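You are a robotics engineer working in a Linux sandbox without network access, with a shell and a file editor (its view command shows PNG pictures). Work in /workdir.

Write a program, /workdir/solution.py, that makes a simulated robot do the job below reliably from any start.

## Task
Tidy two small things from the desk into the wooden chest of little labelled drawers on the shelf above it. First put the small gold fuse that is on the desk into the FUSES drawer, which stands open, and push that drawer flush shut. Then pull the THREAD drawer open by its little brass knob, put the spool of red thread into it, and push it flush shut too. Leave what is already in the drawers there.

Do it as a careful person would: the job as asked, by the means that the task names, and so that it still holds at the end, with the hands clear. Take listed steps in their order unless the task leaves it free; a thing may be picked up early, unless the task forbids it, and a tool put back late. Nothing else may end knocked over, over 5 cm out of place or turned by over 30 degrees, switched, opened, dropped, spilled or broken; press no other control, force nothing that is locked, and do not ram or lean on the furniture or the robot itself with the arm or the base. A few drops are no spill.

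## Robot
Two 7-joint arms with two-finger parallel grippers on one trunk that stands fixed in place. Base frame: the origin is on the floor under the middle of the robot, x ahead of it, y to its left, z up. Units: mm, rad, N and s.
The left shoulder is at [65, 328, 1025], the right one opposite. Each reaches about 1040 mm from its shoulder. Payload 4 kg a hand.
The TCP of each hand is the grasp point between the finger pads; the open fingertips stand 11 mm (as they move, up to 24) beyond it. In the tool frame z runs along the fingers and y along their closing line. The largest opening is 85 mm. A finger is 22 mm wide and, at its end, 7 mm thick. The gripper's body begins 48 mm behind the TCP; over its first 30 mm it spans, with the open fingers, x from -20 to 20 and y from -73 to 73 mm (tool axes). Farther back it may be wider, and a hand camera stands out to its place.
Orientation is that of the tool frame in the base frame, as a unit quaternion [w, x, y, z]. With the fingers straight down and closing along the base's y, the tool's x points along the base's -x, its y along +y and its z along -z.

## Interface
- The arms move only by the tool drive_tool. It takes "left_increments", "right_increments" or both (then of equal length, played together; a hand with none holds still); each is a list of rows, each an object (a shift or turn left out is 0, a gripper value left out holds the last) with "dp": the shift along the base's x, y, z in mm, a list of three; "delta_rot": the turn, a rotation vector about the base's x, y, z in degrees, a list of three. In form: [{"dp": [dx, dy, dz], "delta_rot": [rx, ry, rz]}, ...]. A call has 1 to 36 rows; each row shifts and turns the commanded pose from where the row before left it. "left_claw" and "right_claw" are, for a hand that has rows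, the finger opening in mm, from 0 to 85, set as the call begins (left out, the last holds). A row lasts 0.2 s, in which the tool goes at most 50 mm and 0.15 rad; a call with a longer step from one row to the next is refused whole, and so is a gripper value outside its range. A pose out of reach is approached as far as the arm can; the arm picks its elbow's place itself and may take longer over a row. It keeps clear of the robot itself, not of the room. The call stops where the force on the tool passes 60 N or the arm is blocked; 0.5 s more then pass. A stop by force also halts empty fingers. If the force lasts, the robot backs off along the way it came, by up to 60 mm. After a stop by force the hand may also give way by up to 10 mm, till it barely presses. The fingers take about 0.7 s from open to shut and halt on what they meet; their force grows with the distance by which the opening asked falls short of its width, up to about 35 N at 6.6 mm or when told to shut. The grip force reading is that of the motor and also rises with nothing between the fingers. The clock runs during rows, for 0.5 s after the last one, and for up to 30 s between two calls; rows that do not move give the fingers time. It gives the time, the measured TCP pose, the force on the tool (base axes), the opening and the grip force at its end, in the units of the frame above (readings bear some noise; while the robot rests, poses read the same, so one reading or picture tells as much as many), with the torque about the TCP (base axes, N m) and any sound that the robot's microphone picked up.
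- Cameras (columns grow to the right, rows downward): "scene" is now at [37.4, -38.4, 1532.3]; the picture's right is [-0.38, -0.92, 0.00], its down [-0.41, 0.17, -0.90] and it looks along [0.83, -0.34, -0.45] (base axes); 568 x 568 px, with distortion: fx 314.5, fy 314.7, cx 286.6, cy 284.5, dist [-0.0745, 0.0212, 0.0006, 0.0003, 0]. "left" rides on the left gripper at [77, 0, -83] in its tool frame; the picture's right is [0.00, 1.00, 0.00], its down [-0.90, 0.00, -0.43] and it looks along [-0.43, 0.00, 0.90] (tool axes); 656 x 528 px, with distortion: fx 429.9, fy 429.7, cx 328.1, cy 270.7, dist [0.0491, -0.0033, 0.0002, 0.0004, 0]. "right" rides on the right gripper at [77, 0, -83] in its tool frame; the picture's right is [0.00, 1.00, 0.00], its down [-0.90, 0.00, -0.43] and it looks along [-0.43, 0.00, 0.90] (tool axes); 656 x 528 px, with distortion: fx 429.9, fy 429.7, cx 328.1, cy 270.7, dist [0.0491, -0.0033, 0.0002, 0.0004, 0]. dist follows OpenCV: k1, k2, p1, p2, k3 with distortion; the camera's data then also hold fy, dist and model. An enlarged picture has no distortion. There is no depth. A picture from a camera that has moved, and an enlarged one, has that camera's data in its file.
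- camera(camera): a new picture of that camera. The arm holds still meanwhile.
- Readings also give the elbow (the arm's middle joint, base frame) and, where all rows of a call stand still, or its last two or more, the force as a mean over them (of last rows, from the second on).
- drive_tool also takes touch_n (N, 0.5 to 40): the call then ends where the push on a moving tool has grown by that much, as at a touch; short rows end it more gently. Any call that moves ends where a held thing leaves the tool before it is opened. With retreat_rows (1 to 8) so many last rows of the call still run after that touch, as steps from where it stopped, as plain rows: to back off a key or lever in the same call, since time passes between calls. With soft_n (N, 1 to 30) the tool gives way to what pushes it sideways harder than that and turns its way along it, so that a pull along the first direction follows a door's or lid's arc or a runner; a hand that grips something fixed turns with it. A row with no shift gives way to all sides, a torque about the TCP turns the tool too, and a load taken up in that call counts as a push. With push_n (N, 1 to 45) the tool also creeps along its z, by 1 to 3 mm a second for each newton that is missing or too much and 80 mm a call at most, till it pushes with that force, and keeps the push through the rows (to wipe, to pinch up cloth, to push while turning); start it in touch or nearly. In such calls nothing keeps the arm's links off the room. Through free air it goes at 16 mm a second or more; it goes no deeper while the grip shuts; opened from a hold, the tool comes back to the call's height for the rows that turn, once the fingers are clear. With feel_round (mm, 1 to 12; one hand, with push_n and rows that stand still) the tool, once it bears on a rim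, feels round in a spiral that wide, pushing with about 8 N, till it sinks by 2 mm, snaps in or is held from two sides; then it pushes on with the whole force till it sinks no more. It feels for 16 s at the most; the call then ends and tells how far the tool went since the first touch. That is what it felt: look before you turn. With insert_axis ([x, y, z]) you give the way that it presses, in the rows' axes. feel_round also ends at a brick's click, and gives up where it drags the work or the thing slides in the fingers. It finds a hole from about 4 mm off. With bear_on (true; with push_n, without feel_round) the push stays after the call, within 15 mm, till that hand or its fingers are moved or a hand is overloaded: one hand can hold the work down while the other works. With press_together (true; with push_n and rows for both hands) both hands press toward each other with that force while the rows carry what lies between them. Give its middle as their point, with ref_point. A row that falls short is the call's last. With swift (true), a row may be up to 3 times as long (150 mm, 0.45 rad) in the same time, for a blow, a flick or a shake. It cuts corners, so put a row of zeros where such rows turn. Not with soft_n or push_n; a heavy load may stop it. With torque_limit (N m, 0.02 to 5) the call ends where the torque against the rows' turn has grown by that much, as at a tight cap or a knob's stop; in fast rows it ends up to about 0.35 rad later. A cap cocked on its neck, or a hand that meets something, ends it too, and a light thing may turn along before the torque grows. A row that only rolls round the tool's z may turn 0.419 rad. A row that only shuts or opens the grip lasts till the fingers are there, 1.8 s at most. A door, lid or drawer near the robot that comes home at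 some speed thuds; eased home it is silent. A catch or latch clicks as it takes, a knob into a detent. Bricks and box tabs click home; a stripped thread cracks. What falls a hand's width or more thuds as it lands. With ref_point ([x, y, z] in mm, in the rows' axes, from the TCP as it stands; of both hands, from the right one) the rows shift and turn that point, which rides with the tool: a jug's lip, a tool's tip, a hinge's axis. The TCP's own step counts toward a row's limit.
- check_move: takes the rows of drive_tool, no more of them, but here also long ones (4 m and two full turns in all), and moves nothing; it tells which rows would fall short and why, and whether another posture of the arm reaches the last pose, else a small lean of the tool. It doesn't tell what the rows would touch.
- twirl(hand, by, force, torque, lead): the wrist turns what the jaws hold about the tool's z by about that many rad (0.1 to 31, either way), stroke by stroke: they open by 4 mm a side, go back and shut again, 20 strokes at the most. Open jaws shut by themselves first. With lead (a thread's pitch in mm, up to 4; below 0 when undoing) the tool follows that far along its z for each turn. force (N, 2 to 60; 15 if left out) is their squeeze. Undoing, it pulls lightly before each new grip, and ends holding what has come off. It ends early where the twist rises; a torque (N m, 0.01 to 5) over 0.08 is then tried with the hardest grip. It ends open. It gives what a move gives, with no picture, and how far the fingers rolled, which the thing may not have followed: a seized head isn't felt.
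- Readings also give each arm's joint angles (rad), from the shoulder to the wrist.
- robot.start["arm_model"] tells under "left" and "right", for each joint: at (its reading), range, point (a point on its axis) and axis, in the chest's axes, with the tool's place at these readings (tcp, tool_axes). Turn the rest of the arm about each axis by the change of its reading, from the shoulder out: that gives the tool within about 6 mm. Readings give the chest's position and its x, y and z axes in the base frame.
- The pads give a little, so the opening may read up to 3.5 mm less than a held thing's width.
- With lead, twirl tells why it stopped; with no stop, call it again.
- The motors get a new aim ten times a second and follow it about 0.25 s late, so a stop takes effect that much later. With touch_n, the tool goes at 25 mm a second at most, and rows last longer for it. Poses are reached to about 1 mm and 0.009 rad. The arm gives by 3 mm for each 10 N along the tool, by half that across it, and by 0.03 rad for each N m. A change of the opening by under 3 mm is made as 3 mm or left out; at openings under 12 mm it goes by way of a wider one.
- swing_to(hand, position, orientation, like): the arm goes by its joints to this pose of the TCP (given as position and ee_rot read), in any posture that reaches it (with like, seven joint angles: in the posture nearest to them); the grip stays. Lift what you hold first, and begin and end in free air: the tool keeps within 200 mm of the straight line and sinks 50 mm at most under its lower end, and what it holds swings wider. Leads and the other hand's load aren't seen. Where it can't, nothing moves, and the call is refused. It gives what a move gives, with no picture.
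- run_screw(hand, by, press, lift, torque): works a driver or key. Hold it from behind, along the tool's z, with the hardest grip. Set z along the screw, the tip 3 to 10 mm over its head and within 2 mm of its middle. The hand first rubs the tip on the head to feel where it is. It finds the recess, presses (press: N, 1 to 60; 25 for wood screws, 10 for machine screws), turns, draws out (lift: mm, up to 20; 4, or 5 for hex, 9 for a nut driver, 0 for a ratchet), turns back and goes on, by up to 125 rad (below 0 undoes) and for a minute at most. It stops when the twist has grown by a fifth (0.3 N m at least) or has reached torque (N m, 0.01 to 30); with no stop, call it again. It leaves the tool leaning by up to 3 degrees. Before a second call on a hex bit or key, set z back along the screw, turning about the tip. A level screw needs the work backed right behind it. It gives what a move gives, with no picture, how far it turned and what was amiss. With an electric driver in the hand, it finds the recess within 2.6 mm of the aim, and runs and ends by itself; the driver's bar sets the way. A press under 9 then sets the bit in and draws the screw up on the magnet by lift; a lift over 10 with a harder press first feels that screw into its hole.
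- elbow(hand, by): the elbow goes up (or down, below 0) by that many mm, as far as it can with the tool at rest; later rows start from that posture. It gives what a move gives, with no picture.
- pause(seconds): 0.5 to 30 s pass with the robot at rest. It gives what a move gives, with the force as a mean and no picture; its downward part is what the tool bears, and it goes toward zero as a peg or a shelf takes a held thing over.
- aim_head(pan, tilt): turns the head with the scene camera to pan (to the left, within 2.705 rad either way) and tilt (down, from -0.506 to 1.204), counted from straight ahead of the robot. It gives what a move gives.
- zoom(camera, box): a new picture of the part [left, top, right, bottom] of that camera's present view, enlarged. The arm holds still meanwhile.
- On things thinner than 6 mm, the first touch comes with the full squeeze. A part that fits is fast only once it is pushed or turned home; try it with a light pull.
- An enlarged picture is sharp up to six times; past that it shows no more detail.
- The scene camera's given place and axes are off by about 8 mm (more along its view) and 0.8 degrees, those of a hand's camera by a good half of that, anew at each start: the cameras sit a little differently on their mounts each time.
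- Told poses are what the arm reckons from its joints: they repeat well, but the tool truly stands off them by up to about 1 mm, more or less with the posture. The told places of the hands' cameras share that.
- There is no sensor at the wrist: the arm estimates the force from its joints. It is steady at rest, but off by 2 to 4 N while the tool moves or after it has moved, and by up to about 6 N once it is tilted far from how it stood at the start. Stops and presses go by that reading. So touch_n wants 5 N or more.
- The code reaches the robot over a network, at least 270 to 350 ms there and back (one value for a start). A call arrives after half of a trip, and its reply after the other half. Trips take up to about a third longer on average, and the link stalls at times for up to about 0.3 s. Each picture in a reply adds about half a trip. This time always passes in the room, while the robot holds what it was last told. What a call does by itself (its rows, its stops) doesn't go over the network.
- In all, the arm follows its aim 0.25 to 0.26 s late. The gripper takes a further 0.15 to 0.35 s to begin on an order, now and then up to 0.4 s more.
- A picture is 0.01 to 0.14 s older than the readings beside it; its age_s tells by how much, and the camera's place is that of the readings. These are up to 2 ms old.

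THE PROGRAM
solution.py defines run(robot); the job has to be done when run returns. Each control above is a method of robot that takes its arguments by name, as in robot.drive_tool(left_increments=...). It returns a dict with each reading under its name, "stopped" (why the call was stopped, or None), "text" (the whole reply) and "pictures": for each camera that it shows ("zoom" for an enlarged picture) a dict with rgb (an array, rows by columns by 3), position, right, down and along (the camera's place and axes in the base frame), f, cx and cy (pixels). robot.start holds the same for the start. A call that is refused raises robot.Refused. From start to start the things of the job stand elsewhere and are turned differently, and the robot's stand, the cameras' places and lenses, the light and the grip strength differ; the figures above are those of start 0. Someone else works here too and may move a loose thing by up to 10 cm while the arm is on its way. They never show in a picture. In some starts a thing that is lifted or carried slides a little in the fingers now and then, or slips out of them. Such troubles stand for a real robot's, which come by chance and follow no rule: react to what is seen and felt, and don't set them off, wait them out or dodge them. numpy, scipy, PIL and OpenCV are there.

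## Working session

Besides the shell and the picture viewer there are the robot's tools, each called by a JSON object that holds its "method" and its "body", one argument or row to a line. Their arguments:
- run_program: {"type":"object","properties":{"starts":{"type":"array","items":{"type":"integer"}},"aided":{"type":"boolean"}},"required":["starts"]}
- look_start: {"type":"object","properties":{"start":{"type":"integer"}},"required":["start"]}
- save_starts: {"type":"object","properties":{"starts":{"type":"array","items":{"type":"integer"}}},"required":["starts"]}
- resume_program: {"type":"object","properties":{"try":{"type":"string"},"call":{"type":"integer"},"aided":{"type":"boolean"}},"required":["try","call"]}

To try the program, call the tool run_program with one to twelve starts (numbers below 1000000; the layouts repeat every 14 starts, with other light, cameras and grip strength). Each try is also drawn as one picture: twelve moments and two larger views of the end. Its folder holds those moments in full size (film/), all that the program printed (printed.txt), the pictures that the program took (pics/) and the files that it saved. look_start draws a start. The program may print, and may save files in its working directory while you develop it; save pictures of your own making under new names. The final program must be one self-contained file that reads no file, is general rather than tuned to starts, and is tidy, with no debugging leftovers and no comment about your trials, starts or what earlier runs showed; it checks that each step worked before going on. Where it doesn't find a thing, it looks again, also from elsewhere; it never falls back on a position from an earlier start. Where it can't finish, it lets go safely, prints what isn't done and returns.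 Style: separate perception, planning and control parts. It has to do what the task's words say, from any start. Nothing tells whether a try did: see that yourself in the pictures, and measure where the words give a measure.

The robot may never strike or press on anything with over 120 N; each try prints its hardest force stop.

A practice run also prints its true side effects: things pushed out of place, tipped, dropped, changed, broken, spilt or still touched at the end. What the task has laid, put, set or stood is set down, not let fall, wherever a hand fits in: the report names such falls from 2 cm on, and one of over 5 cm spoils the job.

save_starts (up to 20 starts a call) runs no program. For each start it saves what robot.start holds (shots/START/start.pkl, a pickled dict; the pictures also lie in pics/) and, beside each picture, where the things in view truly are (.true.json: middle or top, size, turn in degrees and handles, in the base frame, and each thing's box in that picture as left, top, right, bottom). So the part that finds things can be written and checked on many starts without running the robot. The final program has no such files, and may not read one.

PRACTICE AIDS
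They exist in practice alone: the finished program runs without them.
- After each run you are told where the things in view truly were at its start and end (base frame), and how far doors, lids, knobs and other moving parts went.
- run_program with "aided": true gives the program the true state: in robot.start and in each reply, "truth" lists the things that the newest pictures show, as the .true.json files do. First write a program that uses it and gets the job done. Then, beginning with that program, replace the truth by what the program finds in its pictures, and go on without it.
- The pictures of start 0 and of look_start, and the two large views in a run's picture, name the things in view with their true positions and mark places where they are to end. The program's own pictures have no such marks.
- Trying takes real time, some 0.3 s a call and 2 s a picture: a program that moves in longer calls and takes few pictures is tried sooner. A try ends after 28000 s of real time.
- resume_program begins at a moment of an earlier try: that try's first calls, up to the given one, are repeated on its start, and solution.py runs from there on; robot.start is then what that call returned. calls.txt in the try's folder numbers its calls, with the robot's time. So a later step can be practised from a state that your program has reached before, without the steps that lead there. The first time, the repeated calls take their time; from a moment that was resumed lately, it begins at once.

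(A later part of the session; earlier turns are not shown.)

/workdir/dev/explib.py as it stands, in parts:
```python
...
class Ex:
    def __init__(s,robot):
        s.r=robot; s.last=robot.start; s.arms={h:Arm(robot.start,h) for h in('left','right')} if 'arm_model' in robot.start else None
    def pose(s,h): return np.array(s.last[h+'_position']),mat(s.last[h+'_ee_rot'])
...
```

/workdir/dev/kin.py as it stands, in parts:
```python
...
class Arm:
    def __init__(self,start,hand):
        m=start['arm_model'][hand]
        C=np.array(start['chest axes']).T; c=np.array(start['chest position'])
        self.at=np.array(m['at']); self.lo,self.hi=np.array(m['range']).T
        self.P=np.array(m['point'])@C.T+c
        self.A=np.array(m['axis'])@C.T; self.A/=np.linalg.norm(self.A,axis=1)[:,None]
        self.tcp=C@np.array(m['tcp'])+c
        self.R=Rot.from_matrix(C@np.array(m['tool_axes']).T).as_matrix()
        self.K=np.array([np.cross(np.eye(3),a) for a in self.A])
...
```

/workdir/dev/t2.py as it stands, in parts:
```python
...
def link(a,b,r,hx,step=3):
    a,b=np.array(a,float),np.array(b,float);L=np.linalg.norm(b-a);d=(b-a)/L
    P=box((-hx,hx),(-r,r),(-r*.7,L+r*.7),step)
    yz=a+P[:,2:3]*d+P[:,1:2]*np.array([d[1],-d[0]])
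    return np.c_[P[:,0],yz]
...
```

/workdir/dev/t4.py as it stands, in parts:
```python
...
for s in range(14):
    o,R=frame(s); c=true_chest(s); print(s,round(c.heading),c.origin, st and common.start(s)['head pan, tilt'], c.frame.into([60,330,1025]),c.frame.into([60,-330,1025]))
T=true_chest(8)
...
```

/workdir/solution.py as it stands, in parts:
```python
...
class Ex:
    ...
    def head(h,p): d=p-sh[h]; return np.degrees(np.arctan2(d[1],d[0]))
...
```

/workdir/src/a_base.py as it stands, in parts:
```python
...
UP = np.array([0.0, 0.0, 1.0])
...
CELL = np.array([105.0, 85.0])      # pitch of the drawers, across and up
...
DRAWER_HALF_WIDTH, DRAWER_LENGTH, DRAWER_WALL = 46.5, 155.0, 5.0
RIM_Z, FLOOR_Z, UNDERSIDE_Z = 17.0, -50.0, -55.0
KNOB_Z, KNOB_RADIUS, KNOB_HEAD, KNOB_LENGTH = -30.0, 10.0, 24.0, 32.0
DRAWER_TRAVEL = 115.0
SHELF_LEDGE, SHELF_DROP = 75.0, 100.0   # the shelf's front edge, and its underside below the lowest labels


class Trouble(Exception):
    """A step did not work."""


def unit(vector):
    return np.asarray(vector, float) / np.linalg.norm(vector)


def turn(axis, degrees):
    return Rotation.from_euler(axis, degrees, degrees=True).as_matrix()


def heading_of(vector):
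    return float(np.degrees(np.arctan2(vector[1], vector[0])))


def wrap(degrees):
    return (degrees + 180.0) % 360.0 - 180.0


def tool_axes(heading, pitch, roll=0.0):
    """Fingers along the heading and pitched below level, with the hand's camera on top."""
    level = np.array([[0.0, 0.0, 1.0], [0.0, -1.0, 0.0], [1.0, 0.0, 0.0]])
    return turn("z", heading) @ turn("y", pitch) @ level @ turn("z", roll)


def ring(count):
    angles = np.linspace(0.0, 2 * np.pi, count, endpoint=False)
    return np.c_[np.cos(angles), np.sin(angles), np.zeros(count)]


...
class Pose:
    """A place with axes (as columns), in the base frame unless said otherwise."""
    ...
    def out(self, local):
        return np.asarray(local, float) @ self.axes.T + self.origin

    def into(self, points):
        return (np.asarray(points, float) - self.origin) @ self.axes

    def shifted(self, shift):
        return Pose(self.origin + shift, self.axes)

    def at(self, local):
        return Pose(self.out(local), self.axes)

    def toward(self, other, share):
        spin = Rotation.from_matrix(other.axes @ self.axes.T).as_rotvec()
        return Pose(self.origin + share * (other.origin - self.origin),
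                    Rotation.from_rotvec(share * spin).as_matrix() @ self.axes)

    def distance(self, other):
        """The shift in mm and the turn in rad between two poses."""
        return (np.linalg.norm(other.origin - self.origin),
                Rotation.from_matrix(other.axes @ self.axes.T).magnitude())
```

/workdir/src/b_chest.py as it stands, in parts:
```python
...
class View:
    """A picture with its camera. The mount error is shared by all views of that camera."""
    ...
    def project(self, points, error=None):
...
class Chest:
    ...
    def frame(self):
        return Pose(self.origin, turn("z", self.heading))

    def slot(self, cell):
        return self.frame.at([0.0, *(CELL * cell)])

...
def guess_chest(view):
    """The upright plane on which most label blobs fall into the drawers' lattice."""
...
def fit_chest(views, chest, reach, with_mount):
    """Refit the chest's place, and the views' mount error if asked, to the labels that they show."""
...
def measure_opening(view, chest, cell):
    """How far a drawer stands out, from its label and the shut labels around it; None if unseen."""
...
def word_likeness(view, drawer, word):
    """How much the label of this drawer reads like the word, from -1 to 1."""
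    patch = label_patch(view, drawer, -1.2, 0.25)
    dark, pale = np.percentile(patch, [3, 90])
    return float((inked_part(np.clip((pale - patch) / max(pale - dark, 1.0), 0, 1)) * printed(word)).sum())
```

```bash
cd /workdir && cat > src/f_arm.py <<'E'
# ======================================================================================
# Planning: the arm and the room that it needs
# ======================================================================================

CAMERA_PLACE, CAMERA_ALONG = np.array([77.0, 0.0, -83.0]), unit([-0.43, 0.0, 0.90])
PAD_HALF_WIDTH, PAD_LENGTH, WIDE_OPEN = 11.0, 37.5, 85.0
LINK_RADIUS = 50.0
MAX_BEND = 112.0
TRAVEL_HEIGHT = 190.0   # of the fingers, over the clutter on the desk


def fingertip(opening):
    """How far the fingertips stand beyond the TCP."""
    return np.sqrt(57.5 ** 2 - (opening / 2 - 5.7) ** 2) - 33.0


def box_points(x, y, z, step=3.0):
    spans = [np.linspace(low, high, int(np.ceil((high - low) / step)) + 1) for low, high in (x, y, z)]
    points = np.reshape(np.meshgrid(*spans), (3, -1)).T
    return points[((points == points.min(0)) | (points == points.max(0))).any(1)]


def bar_points(start, end, half_thickness, half_width):
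    """A link of a finger, between two places in the tool's y and z."""
    length, along = np.linalg.norm(np.subtract(end, start)), unit(np.subtract(end, start))
    points = box_points((-half_width, half_width), (-half_thickness, half_thickness),
                        (-0.7 * half_thickness, length + 0.7 * half_thickness))
    return np.c_[points[:, 0], start + points[:, 2:] * along + points[:, 1:2] * [along[1], -along[0]]]


@lru_cache(None)
def hand_points(opening):
    """Points on the outside of the gripper and its camera, in the tool frame."""
    half, tip = opening / 2, fingertip(opening)
    swing = np.arctan2(half - 5.7, tip + 33.0) - np.arctan2(37.0, 44.0)
    crank = (30.6 + 31.5 * np.cos(swing) - 3.8 * np.sin(swing), -83.5 - 31.5 * np.sin(swing) - 3.8 * np.cos(swing))
    knuckle, heel = (half + 25.5, tip - 51.0), (half + 7.5, tip - 44.5)
    finger = np.vstack([box_points((-PAD_HALF_WIDTH, PAD_HALF_WIDTH), (half, half + 7), (tip - PAD_LENGTH, tip)),
                        box_points((-8, 8), (half + 7, half + 13), (tip - 40, tip - 6)),
                        bar_points(knuckle, crank, 5.5, 13.5), bar_points((13.2, -77.5), heel, 6.0, 19.5),
                        bar_points(heel, knuckle, 6.0, 8.0)])
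    base = np.vstack([ring(32) * radius + [0, 0, z] for radius, z in
                      [(39, z) for z in range(-97, -140, -8)] + [(46, z) for z in range(-140, -300, -12)]])
    return np.vstack([finger, finger * [1, -1, 1], base,
                      box_points((-20, 20), (-42, 42), (-97, -63), 6), box_points((-68, -38), (-20, 20), (-117, -78), 6),
                      box_points((66, 102), (-21, 21), (-100, -61), 6), box_points((40, 80), (-47, 47), (-160, -135), 10)])


def looking_at(target, heading, pitch, distance, roll=0.0):
    """The tool pose whose camera looks at the target from that distance."""
    axes = tool_axes(heading, pitch, roll)
    return Pose(target - axes @ (CAMERA_PLACE + distance * CAMERA_ALONG), axes)


class Arm:
    """The measures of one arm, and where its links lie while the elbow is up."""

    def __init__(self, start, side):
        model = start["arm_model"][side]
        trunk = Pose(np.array(start["chest position"]), np.array(start["chest axes"]).T)
        joints = trunk.out([model["point"][1], model["point"][3], model["point"][5], model["tcp"]])
        self.shoulder = joints[0]
        self.upper, self.fore, self.hand = np.linalg.norm(np.diff(joints, axis=0), axis=1)

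    def heading_to(self, point):
        return heading_of(point - self.shoulder)

    def wrist(self, pose):
        return pose.origin - self.hand * pose.axes[:, 2]

    def elbow(self, pose):
        span = self.wrist(pose) - self.shoulder
        length, along = np.linalg.norm(span), unit(span)
        ahead = min((self.upper ** 2 - self.fore ** 2 + length ** 2) / (2 * length), self.upper)
        return self.shoulder + ahead * along + np.sqrt(self.upper ** 2 - ahead ** 2) * unit(UP - along[2] * along)

    def bend(self, pose):
        return np.degrees(np.arccos(np.clip(unit(self.wrist(pose) - self.elbow(pose)) @ pose.axes[:, 2], -1, 1)))

    def spare_reach(self, pose):
        """How far the wrist is from the limits of its stretch and fold; below 0 when out of reach."""
        length = np.linalg.norm(self.wrist(pose) - self.shoulder)
        spare = min(self.upper + self.fore - 12.0 - length, length - 265.0)
        return spare if spare < 0 else min(spare, 3.0 * (MAX_BEND - self.bend(pose)))

    def link_middles(self, pose):
        return np.linspace(self.wrist(pose), self.elbow(pose), 8)


def chest_boxes(chest):
    """Opposite corners, in the chest's frame, of the wall, the shelf, the knobs and the open drawers."""
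    far, lowest = 5000.0, CELL[1] * min(row for _, row in chest.cells)
    boxes = [[(DRAWER_LENGTH, -far, -far), (far, far, far)],
             [(0.0, -far, lowest - SHELF_DROP - BRACKET_DROP), (far, far, far)],
             [(-SHELF_LEDGE, -far, lowest - SHELF_DROP), (far, far, lowest + UNDERSIDE_Z - 5.0)]]
    side, wall, knob = DRAWER_HALF_WIDTH, DRAWER_WALL, KNOB_RADIUS
    for cell in chest.cells:
        opening = chest.openings.get(cell, 0.0)
        parts = [[(-KNOB_LENGTH, -knob, KNOB_Z - knob), (0.0, knob, KNOB_Z + knob)]]
        if opening > 1.0:
            parts += [[(0.0, -side, UNDERSIDE_Z), (wall, side, RIM_Z)],
                      [(0.0, -side, UNDERSIDE_Z), (opening, wall - side, RIM_Z)],
                      [(0.0, side - wall, UNDERSIDE_Z), (opening, side, RIM_Z)],
                      [(0.0, -side, UNDERSIDE_Z), (opening, side, FLOOR_Z)]]
        boxes += list(np.add(parts, [-opening, *(CELL * cell)]))
    return np.array(boxes)


def chest_clearance(chest, points):
    """The least distance from the points to the chest, its shelf and the wall (up to 60)."""
    local, least = chest.frame.into(points), 60.0
    boxes = chest_boxes(chest)
    near = ((boxes[:, 0] < local.max(0) + least) & (boxes[:, 1] > local.min(0) - least)).all(1)
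    for low, high in boxes[near]:
        least = min(least, np.sqrt((np.maximum(np.maximum(low - local, local - high), 0.0) ** 2).sum(1).min()))
    return least


def between(poses, step, spin=0.12):
    """Poses in small steps along the way through the given ones, without the first."""
    steps = []
    for start, end in zip(poses, poses[1:]):
        shift, angle = start.distance(end)
        count = max(1, int(np.ceil(max(shift / step, angle / spin))))
        steps += [start.toward(end, (k + 1) / count) for k in range(count)]
    return steps


def room_at(arm, chest, pose, shape):
    """The clearance from the chest of a hand with that shape, and of its forearm."""
    return min(chest_clearance(chest, pose.out(shape)),
               chest_clearance(chest, arm.link_middles(pose)) - LINK_RADIUS + 10.0)


def routes(arm, chest, start, goal, shape):
    """Ways from the start to the goal, shortest first, that are in reach and clear of the chest."""
    shape = shape[::5]
    margin = min(15.0, room_at(arm, chest, start, shape) - 1.0, room_at(arm, chest, goal, shape) - 1.0)
    spare = min(0.0, arm.spare_reach(start), arm.spare_reach(goal)) - 1.0
    first, last = chest.frame.into([start.origin, goal.origin])
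    middle = (first + last) / 2

    def via(x, y, z, share):
        return Pose(chest.frame.out([x, y, z]), start.toward(goal, share).axes)

    ways = [[]]
    for x in (-130.0, -190.0, -250.0, -320.0, -400.0):
        ways += [[via(x, y, z, share)] for y in (middle[1], middle[1] - 150.0, middle[1] + 150.0)
                 for z in (first[2], middle[2], last[2]) for share in (0.0, 0.5, 1.0)]
        ways += [[via(min(x, first[0]), first[1], first[2] + rise * (last[2] - first[2]), 0.0),
                  via(min(x, last[0]), last[1], last[2], 1.0)] for rise in (0.0, 0.4)]
    ways.sort(key=lambda way: sum(a.distance(b)[0] + 1.0 for a, b in zip([start] + way, way + [goal])))
    for way in ways:
        steps = between([start, *way, goal], 25.0)
        if all(arm.spare_reach(pose) >= spare for pose in steps) and \
                all(room_at(arm, chest, pose, shape) >= margin for pose in steps):
            yield [*way, goal]


def first_in_reach(arm, chest, poses):
    """The first of the poses that the arm reaches with the open hand well clear of the chest, or None."""
    shape = hand_points(WIDE_OPEN)[::5]
    return next((pose for pose in poses
                 if arm.spare_reach(pose) > 10.0 and room_at(arm, chest, pose, shape) > 17.0), None)


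def label_viewpoints(arm, chest, cell):
    """Poses from which to see the labels near a drawer, turned about all axes to show the camera's mount."""
    middle = np.mean([chest.slot(other).origin for other in chest.cells], axis=0)
    target = 0.55 * chest.slot(cell).origin + 0.45 * middle
    heading = chest.heading + np.clip(wrap(arm.heading_to(target) - chest.heading) / 2, -12.0, 12.0)
    turns = [(0, 0, 0), (-25, 5, 40), (22, 0, 50), (30, 25, 0), (20, 5, -45), (-25, -5, -45), (-30, 20, 0), (0, -18, 0)]
    poses = [first_in_reach(arm, chest, (looking_at(target, heading + share * yaw, share * pitch, distance, roll)
                                         for share in (1.0, 0.6) for distance in (310.0, 270.0)))
             for yaw, pitch, roll in turns]
    return [pose for pose in poses if pose is not None]


def survey_viewpoints(arm, chest, spot):
    """Four poses, turned alike, from which to see a spot on the desk and the ground before it."""
    natural = wrap(arm.heading_to(spot) - chest.heading)
    for heading in chest.heading + natural * np.array([0.6, 1.0, 0.3]):
        for pitch, back in ((48.0, 0.0), (60.0, 0.0), (72.0, -20.0), (38.0, 50.0)):
            axes = tool_axes(heading, pitch)
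            eyes = Pose(spot, turn("z", heading)).out([(-165 - back, -55, 340), (-165 - back, 55, 340),
                                                       (-45 - back, 55, 330), (-45 - back, -55, 330)])
            poses = [Pose(eye - axes @ CAMERA_PLACE, axes) for eye in eyes]
            if all(first_in_reach(arm, chest, [pose]) for pose in poses):
                return poses
    raise Trouble("a spot on the desk is out of reach")


E
cat > src/m_control.py <<'E'
# ======================================================================================
# Control
# ======================================================================================

PARK_PLACE, PARK_PITCH = np.array([395.0, 330.0, 1090.0]), 50.0
ELBOW_UP_POSTURE = [0.0, -0.4, 0.0, 2.2, 0.0, 0.7, 0.0]
MAX_ROWS = 36


class Link:
    """The calls to the robot, with its newest readings."""

    def __init__(self, robot):
        self.robot, self.start, self.readings = robot, robot.start, robot.start

    def call(self, name, **arguments):
        try:
            reply = getattr(self.robot, name)(**arguments)
        except self.robot.Refused as refusal:
            raise Trouble(f"{name} was refused: {refusal}") from None
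        if "left_position" in reply and name != "check_move":
            self.readings = reply
        return reply


class Head:
    def __init__(self, link):
        self.link = link

    def look(self, pan, tilt):
        self.link.call("aim_head", pan=float(np.radians(pan)), tilt=float(np.radians(tilt)))
        return View(self.link.call("camera", camera="scene")["pictures"]["scene"])

    def enlarge(self, view, points):
        """A closer picture of the part of the present view that holds the points."""
        pixels = view.project(points)
        half = min(np.ptp(pixels, axis=0).max(), view.size.min() - 2) / 2
        middle = np.clip((pixels.min(0) + pixels.max(0)) / 2, half, view.size - 1 - half)
        box = [int(value) for value in np.r_[middle - half, middle + half]]
        return View(self.link.call("zoom", camera="scene", box=box)["pictures"]["zoom"])


class Hand:
    """One arm with its gripper and its camera."""

    def __init__(self, link, side):
        self.link, self.side, self.arm = link, side, Arm(link.start, side)
        self.mount_error = np.zeros(6)
        self.park_pose = Pose(PARK_PLACE * [1, 1 if side == "left" else -1, 1], tool_axes(0.0, PARK_PITCH))

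    def reading(self, name):
        return np.array(self.link.readings[f"{self.side}_{name}"], float)

    @property
    def pose(self):
        return Pose(self.reading("position"), Rotation.from_quat(np.roll(self.reading("ee_rot"), -1)).as_matrix())

    @property
    def opening(self):
        return float(self.reading("opening"))

    def look(self):
        return View(self.link.call("camera", camera=self.side)["pictures"][self.side], self.mount_error)

    def rows(self, poses):
        return {f"{self.side}_increments": [
            {"dp": (end.origin - start.origin).tolist(),
             "delta_rot": Rotation.from_matrix(end.axes @ start.axes.T).as_rotvec(degrees=True).tolist()}
            for start, end in zip([self.pose] + poses, poses)]}

    def can_follow(self, poses):
        reply = self.link.call("check_move", **self.rows(poses))
        return not reply.get(f"{self.side} hand would fall short")

    def drive(self, poses, step=30.0, **options):
        """Go through the poses; tells why the robot stopped, or None."""
        steps = between([self.pose] + poses, step)
        for first in range(0, len(steps), MAX_ROWS):
            stopped = self.link.call("drive_tool", **self.rows(steps[first:first + MAX_ROWS]), **options)["stopped"]
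            if stopped:
                return stopped
        return None

    def move(self, poses, step=30.0, within=3.0):
        """Go through the poses in free air, and make sure that the last is reached."""
        for way in (poses, poses[-1:]):
            stopped = self.drive(way, step)
            if stopped:
                raise Trouble(f"the {self.side} arm was stopped: {stopped}")
            shift, angle = self.pose.distance(poses[-1])
            if shift < within and angle < 0.03:
                return
            if shift > 25.0:
                break
        if shift > 3.0 or angle > 0.03:
            raise Trouble(f"the {self.side} hand fell {shift:.0f} mm short")

    def set_opening(self, opening):
        self.link.call("drive_tool", **{f"{self.side}_increments": [{}], f"{self.side}_claw": float(opening)})

    def swing(self, pose):
        """Go by the joints into the elbow-up posture."""
        orientation = np.roll(Rotation.from_matrix(pose.axes).as_quat(), 1).tolist()
        stopped = self.link.call("swing_to", hand=self.side, position=pose.origin.tolist(),
                                 orientation=orientation, like=ELBOW_UP_POSTURE)["stopped"]
        if stopped:
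            raise Trouble(f"the {self.side} arm was stopped: {stopped}")

    def keep_elbow_up(self):
        sunk = self.arm.elbow(self.pose)[2] - self.reading("elbow")[2]
        if sunk > 90.0:
            self.link.call("elbow", hand=self.side, by=float(sunk - 20.0))

    def travel(self, chest, goal, load=None):
        """Go to the goal round the chest and its shelf, with the points of a load in the tool frame."""
        shape = hand_points(round(self.opening))
        shape = shape if load is None else np.vstack([shape, load])
        for _, way in zip(range(8), routes(self.arm, chest, self.pose, goal, shape)):
            if self.can_follow(way):
                self.move(way)
                self.keep_elbow_up()
                return
        raise Trouble(f"the {self.side} hand found no way to its goal")


E
python3 - <<'E'
import re
s=open('/workdir/src/a_base.py').read()
s=s.replace("""SHELF_LEDGE, SHELF_DROP = 75.0, 100.0   # the shelf's front edge, and its underside below the lowest labels
""","""SHELF_LEDGE, SHELF_DROP = 75.0, 95.0    # the shelf's front edge, and its underside below the lowest labels
BRACKET_DROP = 70.0
""")
open('/workdir/src/a_base.py','w').write(s)
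E
grep -n "check_move" -r runs/*/calls.txt | head -3; grep -rn "fall short" runs/*/printed.txt | head -3 | cut -c1-700; cat runs/006_start9/calls.txt | head -5 | cut -c1-200; ls runs/006_start9
```

```text
runs/002_start8/calls.txt:8:8 4.2 s check_move
runs/002_start8/printed.txt:28:{'stopped': None, 'text': 'left hand would fall short: row 1 (row 1: joint 1, 6 at its end (1 is at the shoulder); short by 445.0 mm and 0.0 rad; no clear posture reaches the last pose from here)', 'left hand would fall short': 'row 1 (row 1: joint 1, 6 at its end (1 is at the shoulder); short by 445.0 mm and 0.0 rad; no clear posture reaches the last pose from here)', 'truth': [{'name': 'plug fuse', 'centre': [872.0, 242.0, 774.0], 'size': [28.0, 27.0, 28.0], 'yaw': 72.0, 'tilt': 0, 'foot_top_z': [760.0, 788.0]}, {'name': 'fuses drawer', 'centre': [894.0, 44.0, 1261.0], 'handles': [[795.0, 44.0, 1259.0]], 'moves': 'slides', 'axis': [-1.0, 0.0, 0.0], 'now': 110
1 8.8 s swing_to
2 9.2 s camera
3 13.2 s drive_tool
4 13.6 s camera
5 15.5 s drive_tool
calls.txt
film
film.png
pics
printed.txt
solution.py
```

```bash
cd /workdir && cat >> src/b_chest.py <<'E'
def fill_lattice(chest):
    """Complete the cells to whole rows and columns; open drawers and glare leave gaps."""
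    spans = []
    for index in np.transpose(chest.cells):
        values, counts = np.unique(index, return_counts=True)
        sure = values[counts >= 2]
        spans.append(range(sure.min(), sure.max() + 1))
    chest.cells = [(column, row) for column in spans[0] for row in spans[1]]


def read_drawers(view, chest, words):
    """Note which drawers stand open, and give the cells of those that clearly bear the words."""
    likeness = {word: {} for word in words}
    for cell in chest.cells:
        opening = measure_opening(view, chest, cell)
        if opening is None:
            continue
        if opening > 15.0:
            chest.openings[cell] = opening
        for word in words:
            likeness[word][cell] = word_likeness(view, chest.drawer(cell, opening), word)
    found = {}
    for word, scores in likeness.items():
        ranked = sorted(scores.values(), reverse=True) + [0.0, 0.0]
        if ranked[0] > 0.6 and ranked[0] > ranked[1] + 0.15:
            found[word] = max(scores, key=scores.get)
    return found


E
cat >> src/f_arm.py <<'E'
def drawer_viewpoints(arm, chest, cell):
    """Poses from which to see a drawer's label aslant, together with the labels around it."""
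    drawer = chest.drawer(cell)
    target = (drawer.origin + chest.slot(cell).origin) / 2 + 35.0 * UP
    lean = np.clip(wrap(arm.heading_to(target) - chest.heading), -15.0, 15.0)
    poses = (looking_at(target, chest.heading + yaw, pitch, distance)
             for distance, pitch in ((250.0, 12.0), (290.0, 5.0)) for yaw in (lean, lean - 20.0, lean + 20.0))
    return [pose for pose in poses if first_in_reach(arm, chest, [pose])]


def inside_viewpoints(arm, chest, cell):
    """Poses from which to see down into an open drawer."""
    drawer = chest.drawer(cell)
    target = drawer.out([chest.openings[cell] / 2 + 5.0, 0.0, RIM_Z - 25.0])
    lean = np.clip(wrap(arm.heading_to(target) - chest.heading), -10.0, 10.0)
    poses = (looking_at(target, chest.heading + yaw, pitch, distance) for pitch in (36.0, 30.0, 24.0, 18.0)
             for distance in (190.0, 175.0) for yaw in (lean, lean - 20.0, lean + 20.0))
    return [pose for pose in poses if first_in_reach(arm, chest, [pose])]


def knob_grip(chest, cell, opening):
    """The pose of a hand that holds the knob of a drawer at that opening."""
    axes = tool_axes(chest.heading, 15.0)
    return Pose(chest.drawer(cell, opening).out([-KNOB_HEAD, 0.0, KNOB_Z]) - 12.0 * axes[:, 2], axes)


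def knob_touch(chest, cell, opening):
    """The pose of a shut hand whose fingertips touch the knob of a drawer at that opening."""
    axes = tool_axes(chest.heading, 6.0)
    return Pose(chest.drawer(cell, opening).out([-KNOB_LENGTH, 0.0, KNOB_Z]) - fingertip(0.0) * axes[:, 2], axes)


E
cat > src/p_job.py <<'E'
# ======================================================================================
# The job
# ======================================================================================

FLUSH = 1.0
WORKING_OPENING = 110.0


class Job:
    def __init__(self, robot):
        self.link = Link(robot)
        self.head = Head(self.link)
        self.hands = [Hand(self.link, side) for side in ("left", "right")]
        self.hand = None        # the hand at work
        self.chest = None
        self.cells = {}         # of the drawers, by their words

    # ---- the chest

    def find_chest(self, words):
        """Look round with the head for the chest, and read its labels."""
        pan, tilt = np.degrees(self.link.start["head pan, tilt"])
        for turned, tilted in [(0, 10), (0, tilt), (35, 10), (-35, 10), (75, 10), (-75, 10), (0, -10)]:
            rough = guess_chest(self.head.look(np.clip(pan + turned, -150, 150), tilted))
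            if rough is None:
                continue
            labels = np.array([rough.slot(cell).origin for cell in rough.cells])
            view = self.head.look(heading_of(labels.mean(0)), tilted)
            around = [label + rough.frame.axes @ [0.0, *(CELL * side)] for label in labels for side in (-1.1, 1.1)]
            view = self.head.enlarge(view, np.array(around))
            chest = guess_chest(view)
            if chest is None:
                continue
            try:
                fit_chest([view], chest, 15.0, with_mount=False)
            except Trouble:
                continue
            fill_lattice(chest)
            cells = read_drawers(view, chest, words)
            if len(cells) == len(words):
                self.chest, self.cells = chest, cells
                return
        raise Trouble("the chest with the drawers " + " and ".join(words) + " was not found")

    def put_hand_to_work(self, cell):
        """Choose the nearer hand, and measure the chest and the camera's mount with it."""
        chest = self.chest
        hand = min(self.hands, key=lambda hand: np.linalg.norm(hand.arm.shoulder - chest.slot(cell).origin))
        if hand is self.hand:
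            return
        self.park()
        self.hand = hand
        views = []
        for pose in label_viewpoints(hand.arm, chest, cell):
            try:
                hand.travel(chest, pose)
            except NoWay:
                continue
            views.append(hand.look())
        fit_chest(views[:1], chest, 32.0, with_mount=False)
        fit_chest(views, chest, 15.0, with_mount=True)
        fit_chest(views, chest, 5.0, with_mount=True)

    def park(self):
        if self.hand is not None:
            self.hand.travel(self.chest, self.hand.park_pose)

    def check_opening(self, word):
        """Measure how far the drawer stands out, and make sure of its label."""
        cell = self.cells[word]
        for pose in drawer_viewpoints(self.hand.arm, self.chest, cell):
            self.hand.travel(self.chest, pose)
            view = self.hand.look()
            opening = measure_opening(view, self.chest, cell)
            if opening is not None and word_likeness(view, self.chest.drawer(cell, opening), word) > 0.55:
                self.chest.openings[cell] = max(opening, 0.0)
                return opening
        raise Trouble(f"the label of the {word} drawer was not seen")

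    def pull_open(self, word):
        hand, chest, cell = self.hand, self.chest, self.cells[word]
        for force in (20.0, 30.0, 40.0, None):
            opening = self.check_opening(word)
            if opening > WORKING_OPENING - 12.0:
                return
            if force is None:
                raise Trouble(f"the {word} drawer does not open")
            hand.set_opening(46.0)
            hand.travel(chest, knob_grip(chest, cell, opening + 55.0))
            if not hand.drive([knob_grip(chest, cell, opening)], step=5.0, touch_n=12.0):
                hand.set_opening(0.0)
                if abs(hand.opening - 2 * KNOB_RADIUS) < 6.0:
                    pulled = knob_grip(chest, cell, WORKING_OPENING).origin - knob_grip(chest, cell, opening).origin
                    hand.drive([hand.pose.shifted(pulled)], step=5.0, touch_n=force)
                    chest.openings[cell] = -chest.slot(cell).into(hand.pose.at([0, 0, 12.0]).origin)[0] - KNOB_HEAD
                hand.set_opening(46.0)
            hand.move([hand.pose.shifted(-45.0 * chest.frame.axes[:, 0])])
            hand.set_opening(WIDE_OPEN)

    def push_shut(self, word):
        hand, chest, cell = self.hand, self.chest, self.cells[word]
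        opening = chest.openings[cell]
        for force in (12.0, 25.0, 40.0):
            hand.set_opening(0.0)
            hand.travel(chest, knob_touch(chest, cell, opening + 25.0))
            hand.move([knob_touch(chest, cell, opening + 6.0)], within=1.0)
            if not hand.drive([knob_touch(chest, cell, 3.0)], step=5.0, touch_n=force):
                hand.drive([knob_touch(chest, cell, -4.0 - 0.35 * force)], step=0.5, touch_n=force)
            chest.openings[cell] = max(0.0, -chest.slot(cell).into(hand.pose.at([0, 0, fingertip(0.0)]).origin)[0]
                                       - KNOB_LENGTH)
            hand.move([hand.pose.shifted(-45.0 * chest.frame.axes[:, 0])])
            hand.set_opening(WIDE_OPEN)
            opening = self.check_opening(word)
            if opening < FLUSH:
                chest.openings[cell] = 0.0
                return
        raise Trouble(f"the {word} drawer stands {opening:.0f} mm out")


E
python3 - <<'E'
s=open('/workdir/src/a_base.py').read()
s=s.replace('''    """A step did not work."""

''','''    """A step did not work."""


class NoWay(Trouble):
    """A pose cannot be reached; nothing has moved."""

''')
open('/workdir/src/a_base.py','w').write(s)
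s=open('/workdir/src/m_control.py').read()
s=s.replace('raise Trouble(f"the {self.side} hand found no way','raise NoWay(f"the {self.side} hand found no way')
open('/workdir/src/m_control.py','w').write(s)
E
cat > dev/trace.py <<'E'
# ---- development trace
import json, pickle, time, traceback
np.set_printoptions(precision=1, suppress=True, linewidth=200)
_log = open("trace.txt", "w"); _n = [0]; TRUTH = {}
def LOG(*a):
    print(*a, file=_log, flush=True)
def _upd(r):
    for t in r.get("truth", []):
        if t["name"] == "thread spool" and t["centre"][2] > 1200 and t["tilt"] == 0 and TRUTH.get("thread spool", t)["centre"][2] < 1100: continue
        TRUTH[t["name"]] = t
_call = Link.call
def _traced(self, name, **a):
    _n[0] += 1
    try: r = _call(self, name, **a)
    except Trouble as e:
        LOG(_n[0], name, "REFUSED", str(e)[:200]); raise
    _upd(r)
    side = a.get("hand") or ("left" if "left_increments" in a else "right" if "right_increments" in a else None)
    opts = {k: v for k, v in a.items() if "increments" not in k and k not in ("position", "orientation", "like", "hand")}
    if name == "check_move":
        if any("short" in k for k in r): LOG(_n[0], name, r["text"][:160])
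    elif side:
        LOG(_n[0], name[:5], side[0], len(a.get(side + "_increments", [])), opts or "", "t", r["time_s"], r[side + "_position"], "F", r[side + "_wrist_force"], "op", r[side + "_opening"],
            "q", np.round(r[side + "_joint angles"], 1).tolist(), "elz", round(r[side + "_elbow"][2]), r["stopped"] or "", *[x for x in r["text"].split("\n") if "heard" in x])
    else: LOG(_n[0], name, opts)
    return r
Link.call = _traced
E
cat > dev/collect.py <<'E'
def run(robot):
    _upd(robot.start)
    job = Job(robot); meta = {"groups": []}
    def dump(): 
        meta["mount"] = {h.side: h.mount_error.copy() for h in job.hands}; meta["chest"] = (job.chest.origin, job.chest.heading, job.chest.cells); meta["cells"] = job.cells
        pickle.dump(meta, open("meta.pkl", "wb"))
    def shot(kind, poses):
        ns = []
        for p in poses:
            try: job.hand.travel(job.chest, p)
            except NoWay: print("no way", kind); continue
            job.hand.look(); ns.append(_n[0])
        meta["groups"].append((kind, job.hand.side, ns, dict(TRUTH), dict(job.chest.openings))); dump()
    def err(tag):
        t = TRUTH["fuses drawer"]; a = unit(t["axis"]); o = np.array(t["handles"][0]) - a * t["now"]
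        c = job.chest; print(tag, "knob err", c.slot(job.cells["FUSES"]).into(o) - [-24, 0, -30], "head", round(wrap(c.heading - heading_of(-a)), 2), job.hand and job.hand.mount_error.round(2).tolist())
    try:
        for h in job.hands: h.swing(h.park_pose)
        job.find_chest(["FUSES", "THREAD"]); print(job.cells, len(job.chest.cells), job.chest.openings); err("head")
        for word, name in (("FUSES", "plug fuse"), ("THREAD", "thread spool")):
            cell = job.cells[word]
            if job.hand is None or word == "THREAD":
                h0 = job.hand; job.put_hand_to_work(cell)
                if job.hand is not h0: err(job.hand.side)
            h = job.hand
            job.pull_open(word); print(word, "open", round(job.chest.openings[cell], 1), TRUTH.get(word.lower() + " drawer", {}).get("now"))
            shot("inside " + word, inside_viewpoints(h.arm, job.chest, cell)[:3])
            if word == "FUSES":
                shot("search", [p for p in [first_in_reach(h.arm, job.chest, (looking_at(q, h.arm.heading_to(q), pi, d) for d in (560, 480) for pi in (30, 40, 50)))
                     for q in [np.r_[job.chest.slot(cell).out([-230, y, 0])[:2], 760] for y in (200, -50)]] if p])
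            if name in TRUTH:
                spot = np.r_[TRUTH[name]["centre"][:2], 760.]
                shot("survey " + name, survey_viewpoints(h.arm, job.chest, spot))
            job.push_shut(word)
        job.park()
    except Trouble as e: print("TROUBLE", e)
    except Exception: print(traceback.format_exc())
E
cat src/[a-z]_*.py dev/trace.py dev/collect.py > solution.py && python3 -c "import ast;ast.parse(open('solution.py').read())"
```

```text
(no output)
```

{"method": "run_program", "body": {
  "starts": [8],
  "aided": true
}}

```text
start 8: the program ran to its end; ended at 235 s after 150 calls; force stops 0; side effects: none; picture: runs/007_start8/film.png
truly, at the start (base frame, mm): plug fuse middle [872.0, 242.0, 774.0], turned 72.0 degrees; fuses drawer middle [894.0, 44.0, 1261.0], slid to 110.0 (shut 0.0, open 115.0); thread drawer middle [1004.0, -61.0, 1261.0], slid to 0.0 (shut 0.0, open 115.0); thread spool middle [558.0, 60.0, 782.0], turned -124.0 degrees; brooch middle [580.0, -240.0, 766.0], turned -90.0 degrees; rechargeable battery middle [580.0, -463.0, 766.0], turned -90.0 degrees; pill cup middle [600.0, 470.0, 780.0], turned -90.0 degrees
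truly, at the end (base frame, mm): plug fuse middle [872.0, 242.0, 774.0], turned 72.0 degrees; fuses drawer inside top [1006.0, 44.0, 1239.0], turned -90.0 degrees; fuses drawer middle [1004.0, 44.0, 1261.0], slid to -0.0 (shut 0.0, open 115.0); thread drawer middle [1004.0, -61.0, 1261.0], slid to -0.0 (shut 0.0, open 115.0); brooch middle [580.0, -240.0, 766.0], turned -90.0 degrees; rechargeable battery middle [580.0, -463.0, 766.0], turned -90.0 degrees; pill cup middle [600.0, 470.0, 780.0], turned -90.0 degrees; left hearing aid middle [596.0, 201.0, 765.0], turned -90.0 degrees; rechargeable battery middle [580.0, -508.0, 766.0], turned -90.0 degrees; Monday evening lid middle [701.0, -322.0, 784.0], turned to -0.0 degrees (shut 0.0, open 125.0); Tuesday evening lid middle [701.0, -348.0, 784.0], turned to -0.0 degrees (shut 0.0, open 125.0); rechargeable battery middle [580.0, -553.0, 766.0], turned -90.0 degrees; Wednesday evening lid middle [701.0, -374.0, 784.0], turned to -0.0 degrees (shut 0.0, open 125.0); Thursday evening lid middle [701.0, -400.0, 784.0], turned to -0.0 degrees (shut 0.0, open 125.0); right hearing aid middle [596.0, 121.0, 765.0], turned -90.0 degrees; reading glasses middle [580.0, -100.0, 769.0], turned -90.0 degrees
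truly, parts that move: fuses drawer slides from 0 (shut) to 115 (open) mm: 110 at the start, -0 to 110 on the way, -0 at the end; thread drawer slides from 0 (shut) to 115 (open) mm: 0 at the start, 0 to 108.8 on the way, -0 at the end; Monday evening lid turns from 0 (shut) to 125 (open) degrees: -0 at the start, -0 to -0 on the way, -0 at the end; Tuesday evening lid turns from 0 (shut) to 125 (open) degrees: -0 at the start, -0 to -0 on the way, -0 at the end; Wednesday evening lid turns from 0 (shut) to 125 (open) degrees: -0 at the start, -0 to -0 on the way, -0 at the end; Thursday evening lid turns from 0 (shut) to 125 (open) degrees: -0 at the start, -0 to -0 on the way, -0 at the end; chalk drawer slides from 0 (shut) to 115 (open) mm: 0 at the start, 0 to 0 on the way, 0 at the end; dice drawer slides from 0 (shut) to 115 (open) mm: 0 at the start, 0 to 0 on the way, 0 at the end
{'FUSES': (0, -3), 'THREAD': (-1, -3)} 24 {(0, -3): 114.02325433341628}
head knob err [  3.8 -11.2 -24.6] head 1.36 None
left knob err [ 1.1 -0.1 -0.2] head 0.06 [-1.06, -4.92, 5.3, -0.54, 0.12, 0.28]
FUSES open 110.2 110.0
right knob err [ 0.6 -1.5  0.2] head 0.07 [-0.22, 4.55, 7.7, 0.31, 0.08, -0.18]
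THREAD open 108.9 108.8
```

```bash
cd /workdir && cut -c1-210 runs/007_start8/trace.txt | grep -v camera | sed -n '1,8p;14,200p' | awk 'NR<8 || /touch|claw/ || /short/'
```

```text
1 swing l 0  t 8.8 [394.5, 329.9, 1089.9] F [0.2, 1.9, -0.6] op 85.1 q [-0.0, -0.4, 0.0, 2.3, -0.0, 0.6, 0.0] elz 1411 
2 swing r 0  t 17.1 [394.9, -330.0, 1089.8] F [0.7, -2.4, 0.0] op 85.1 q [0.0, -0.4, 0.0, 2.2, -0.0, 0.6, 0.0] elz 1411 
3 aim_head {'pan': 0.145, 'tilt': 0.17453292519943295}
5 aim_head {'pan': 0.23504270972683253, 'tilt': 0.17453292519943295}
9 drive l 17  t 29.3 [728.4, 146.3, 1428.2] F [5.7, 3.2, -2.4] op 85.1 q [-0.4, 0.3, -1.1, 1.4, 1.8, 0.6, -1.5] elz 1423 
12 drive l 8  t 32.7 [739.4, 194.3, 1431.1] F [4.0, 4.3, -3.7] op 85.1 q [-0.4, 0.3, -0.5, 1.2, 2.1, -0.5, -1.2] elz 1429 
15 drive l 7  t 37.7 [746.8, 30.8, 1407.1] F [6.5, 4.3, -1.4] op 85.1 q [1.3, 1.0, 1.8, 0.9, 2.8, -0.7, -2.9] elz 1259 
23 check_move left hand would fall short: row 2 (row 2: joint 7 at its end (1 is at the shoulder); short by 26.0 mm and 0.96 rad; another posture of the arm reaches the last 
24 check_move left hand would fall short: row 1, 2 (row 1: joint 7 at its end (1 is at the shoulder); short by 18.0 mm and 0.297 rad; another posture of the arm reaches the l
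25 check_move left hand would fall short: row 1, 2 (row 1: joint 7 at its end (1 is at the shoulder); short by 35.0 mm and 1.169 rad; another posture of the arm reaches the l
65 drive l 1 {'left_claw': 0.0} t 87.3 [821.1, 190.0, 977.0] F [2.2, 1.1, -1.9] op 0.0 q [0.4, 0.8, 0.4, 1.3, -0.3, 0.4, 0.1] elz 1331 
69 drive l 23 {'touch_n': 12.0} t 98.8 [867.6, 44.1, 1262.9] F [2.2, 1.6, -3.5] op 0.0 q [1.0, 0.9, 1.1, 1.1, -0.4, 0.1, -0.4] elz 1294 
70 drive l 26 {'touch_n': 12.0} t 104.3 [873.9, 44.7, 1263.3] F [0.5, 4.5, -3.3] op 0.0 q [1.0, 0.9, 1.1, 1.1, -0.4, 0.2, -0.4] elz 1291 stopped in row 23 (left hand): the force on the tool changed by as much a
72 drive l 1 {'left_claw': 85.0} t 107.8 [829.6, 43.9, 1262.7] F [5.0, 3.4, -2.6] op 85.1 q [1.1, 0.8, 1.2, 1.2, -0.4, 0.1, -0.4] elz 1309 
105 drive r 1 {'right_claw': 46.0} t 164.8 [800.1, -93.6, 1383.5] F [1.3, -1.2, 0.1] op 45.9 q [-2.8, -0.4, -3.0, 1.1, -0.2, 0.3, 0.1] elz 1412 
108 drive r 11 {'touch_n': 12.0} t 171.4 [893.0, -59.0, 1263.3] F [0.9, -0.9, 0.3] op 46.5 q [-2.4, -0.8, -2.3, 0.8, -0.3, 0.4, -0.4] elz 1303 
109 drive r 1 {'right_claw': 0.0} t 173.0 [893.2, -59.5, 1262.9] F [0.8, -2.6, 0.0] op 19.9 q [-2.4, -0.8, -2.3, 0.8, -0.3, 0.4, -0.4] elz 1303 
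110 drive r 23 {'touch_n': 20.0} t 178.4 [784.5, -59.7, 1262.9] F [7.6, -3.1, 1.0] op 19.9 q [-2.1, -0.7, -2.1, 1.2, -0.2, 0.3, -0.4] elz 1353 
111 drive r 1 {'right_claw': 46.0} t 180.2 [784.4, -59.6, 1262.8] F [2.3, -2.0, 0.6] op 45.9 q [-2.1, -0.7, -2.1, 1.2, -0.2, 0.3, -0.4] elz 1354 
113 drive r 1 {'right_claw': 85.0} t 183.0 [737.5, -59.4, 1262.8] F [1.2, -1.3, 0.9] op 85.1 q [-1.9, -0.6, -1.9, 1.4, -0.2, 0.2, -0.4] elz 1364 
138 drive r 1 {'right_claw': 0.0} t 207.5 [536.1, -8.9, 976.7] F [0.5, -1.2, 0.1] op 0.0 q [-2.0, -0.4, -2.4, 2.0, -0.8, 0.2, 0.6] elz 1406 
142 drive r 23 {'touch_n': 12.0} t 217.4 [868.2, -59.7, 1261.9] F [-4.1, -0.9, 0.9] op 0.0 q [-2.2, -0.9, -2.0, 1.1, -1.0, 0.1, 0.2] elz 1290 
143 drive r 25 {'touch_n': 12.0} t 222.1 [873.9, -59.3, 1262.0] F [-5.0, -1.1, -0.8] op 0.0 q [-2.2, -0.9, -2.0, 1.1, -1.0, 0.2, 0.2] elz 1283 stopped in row 20 (right hand): the force on the tool changed by as
145 drive r 1 {'right_claw': 85.0} t 225.3 [829.3, -59.7, 1260.9] F [1.0, -0.6, 0.3] op 85.1 q [-2.1, -0.8, -2.0, 1.2, -1.0, 0.1, 0.2] elz 1312 
```

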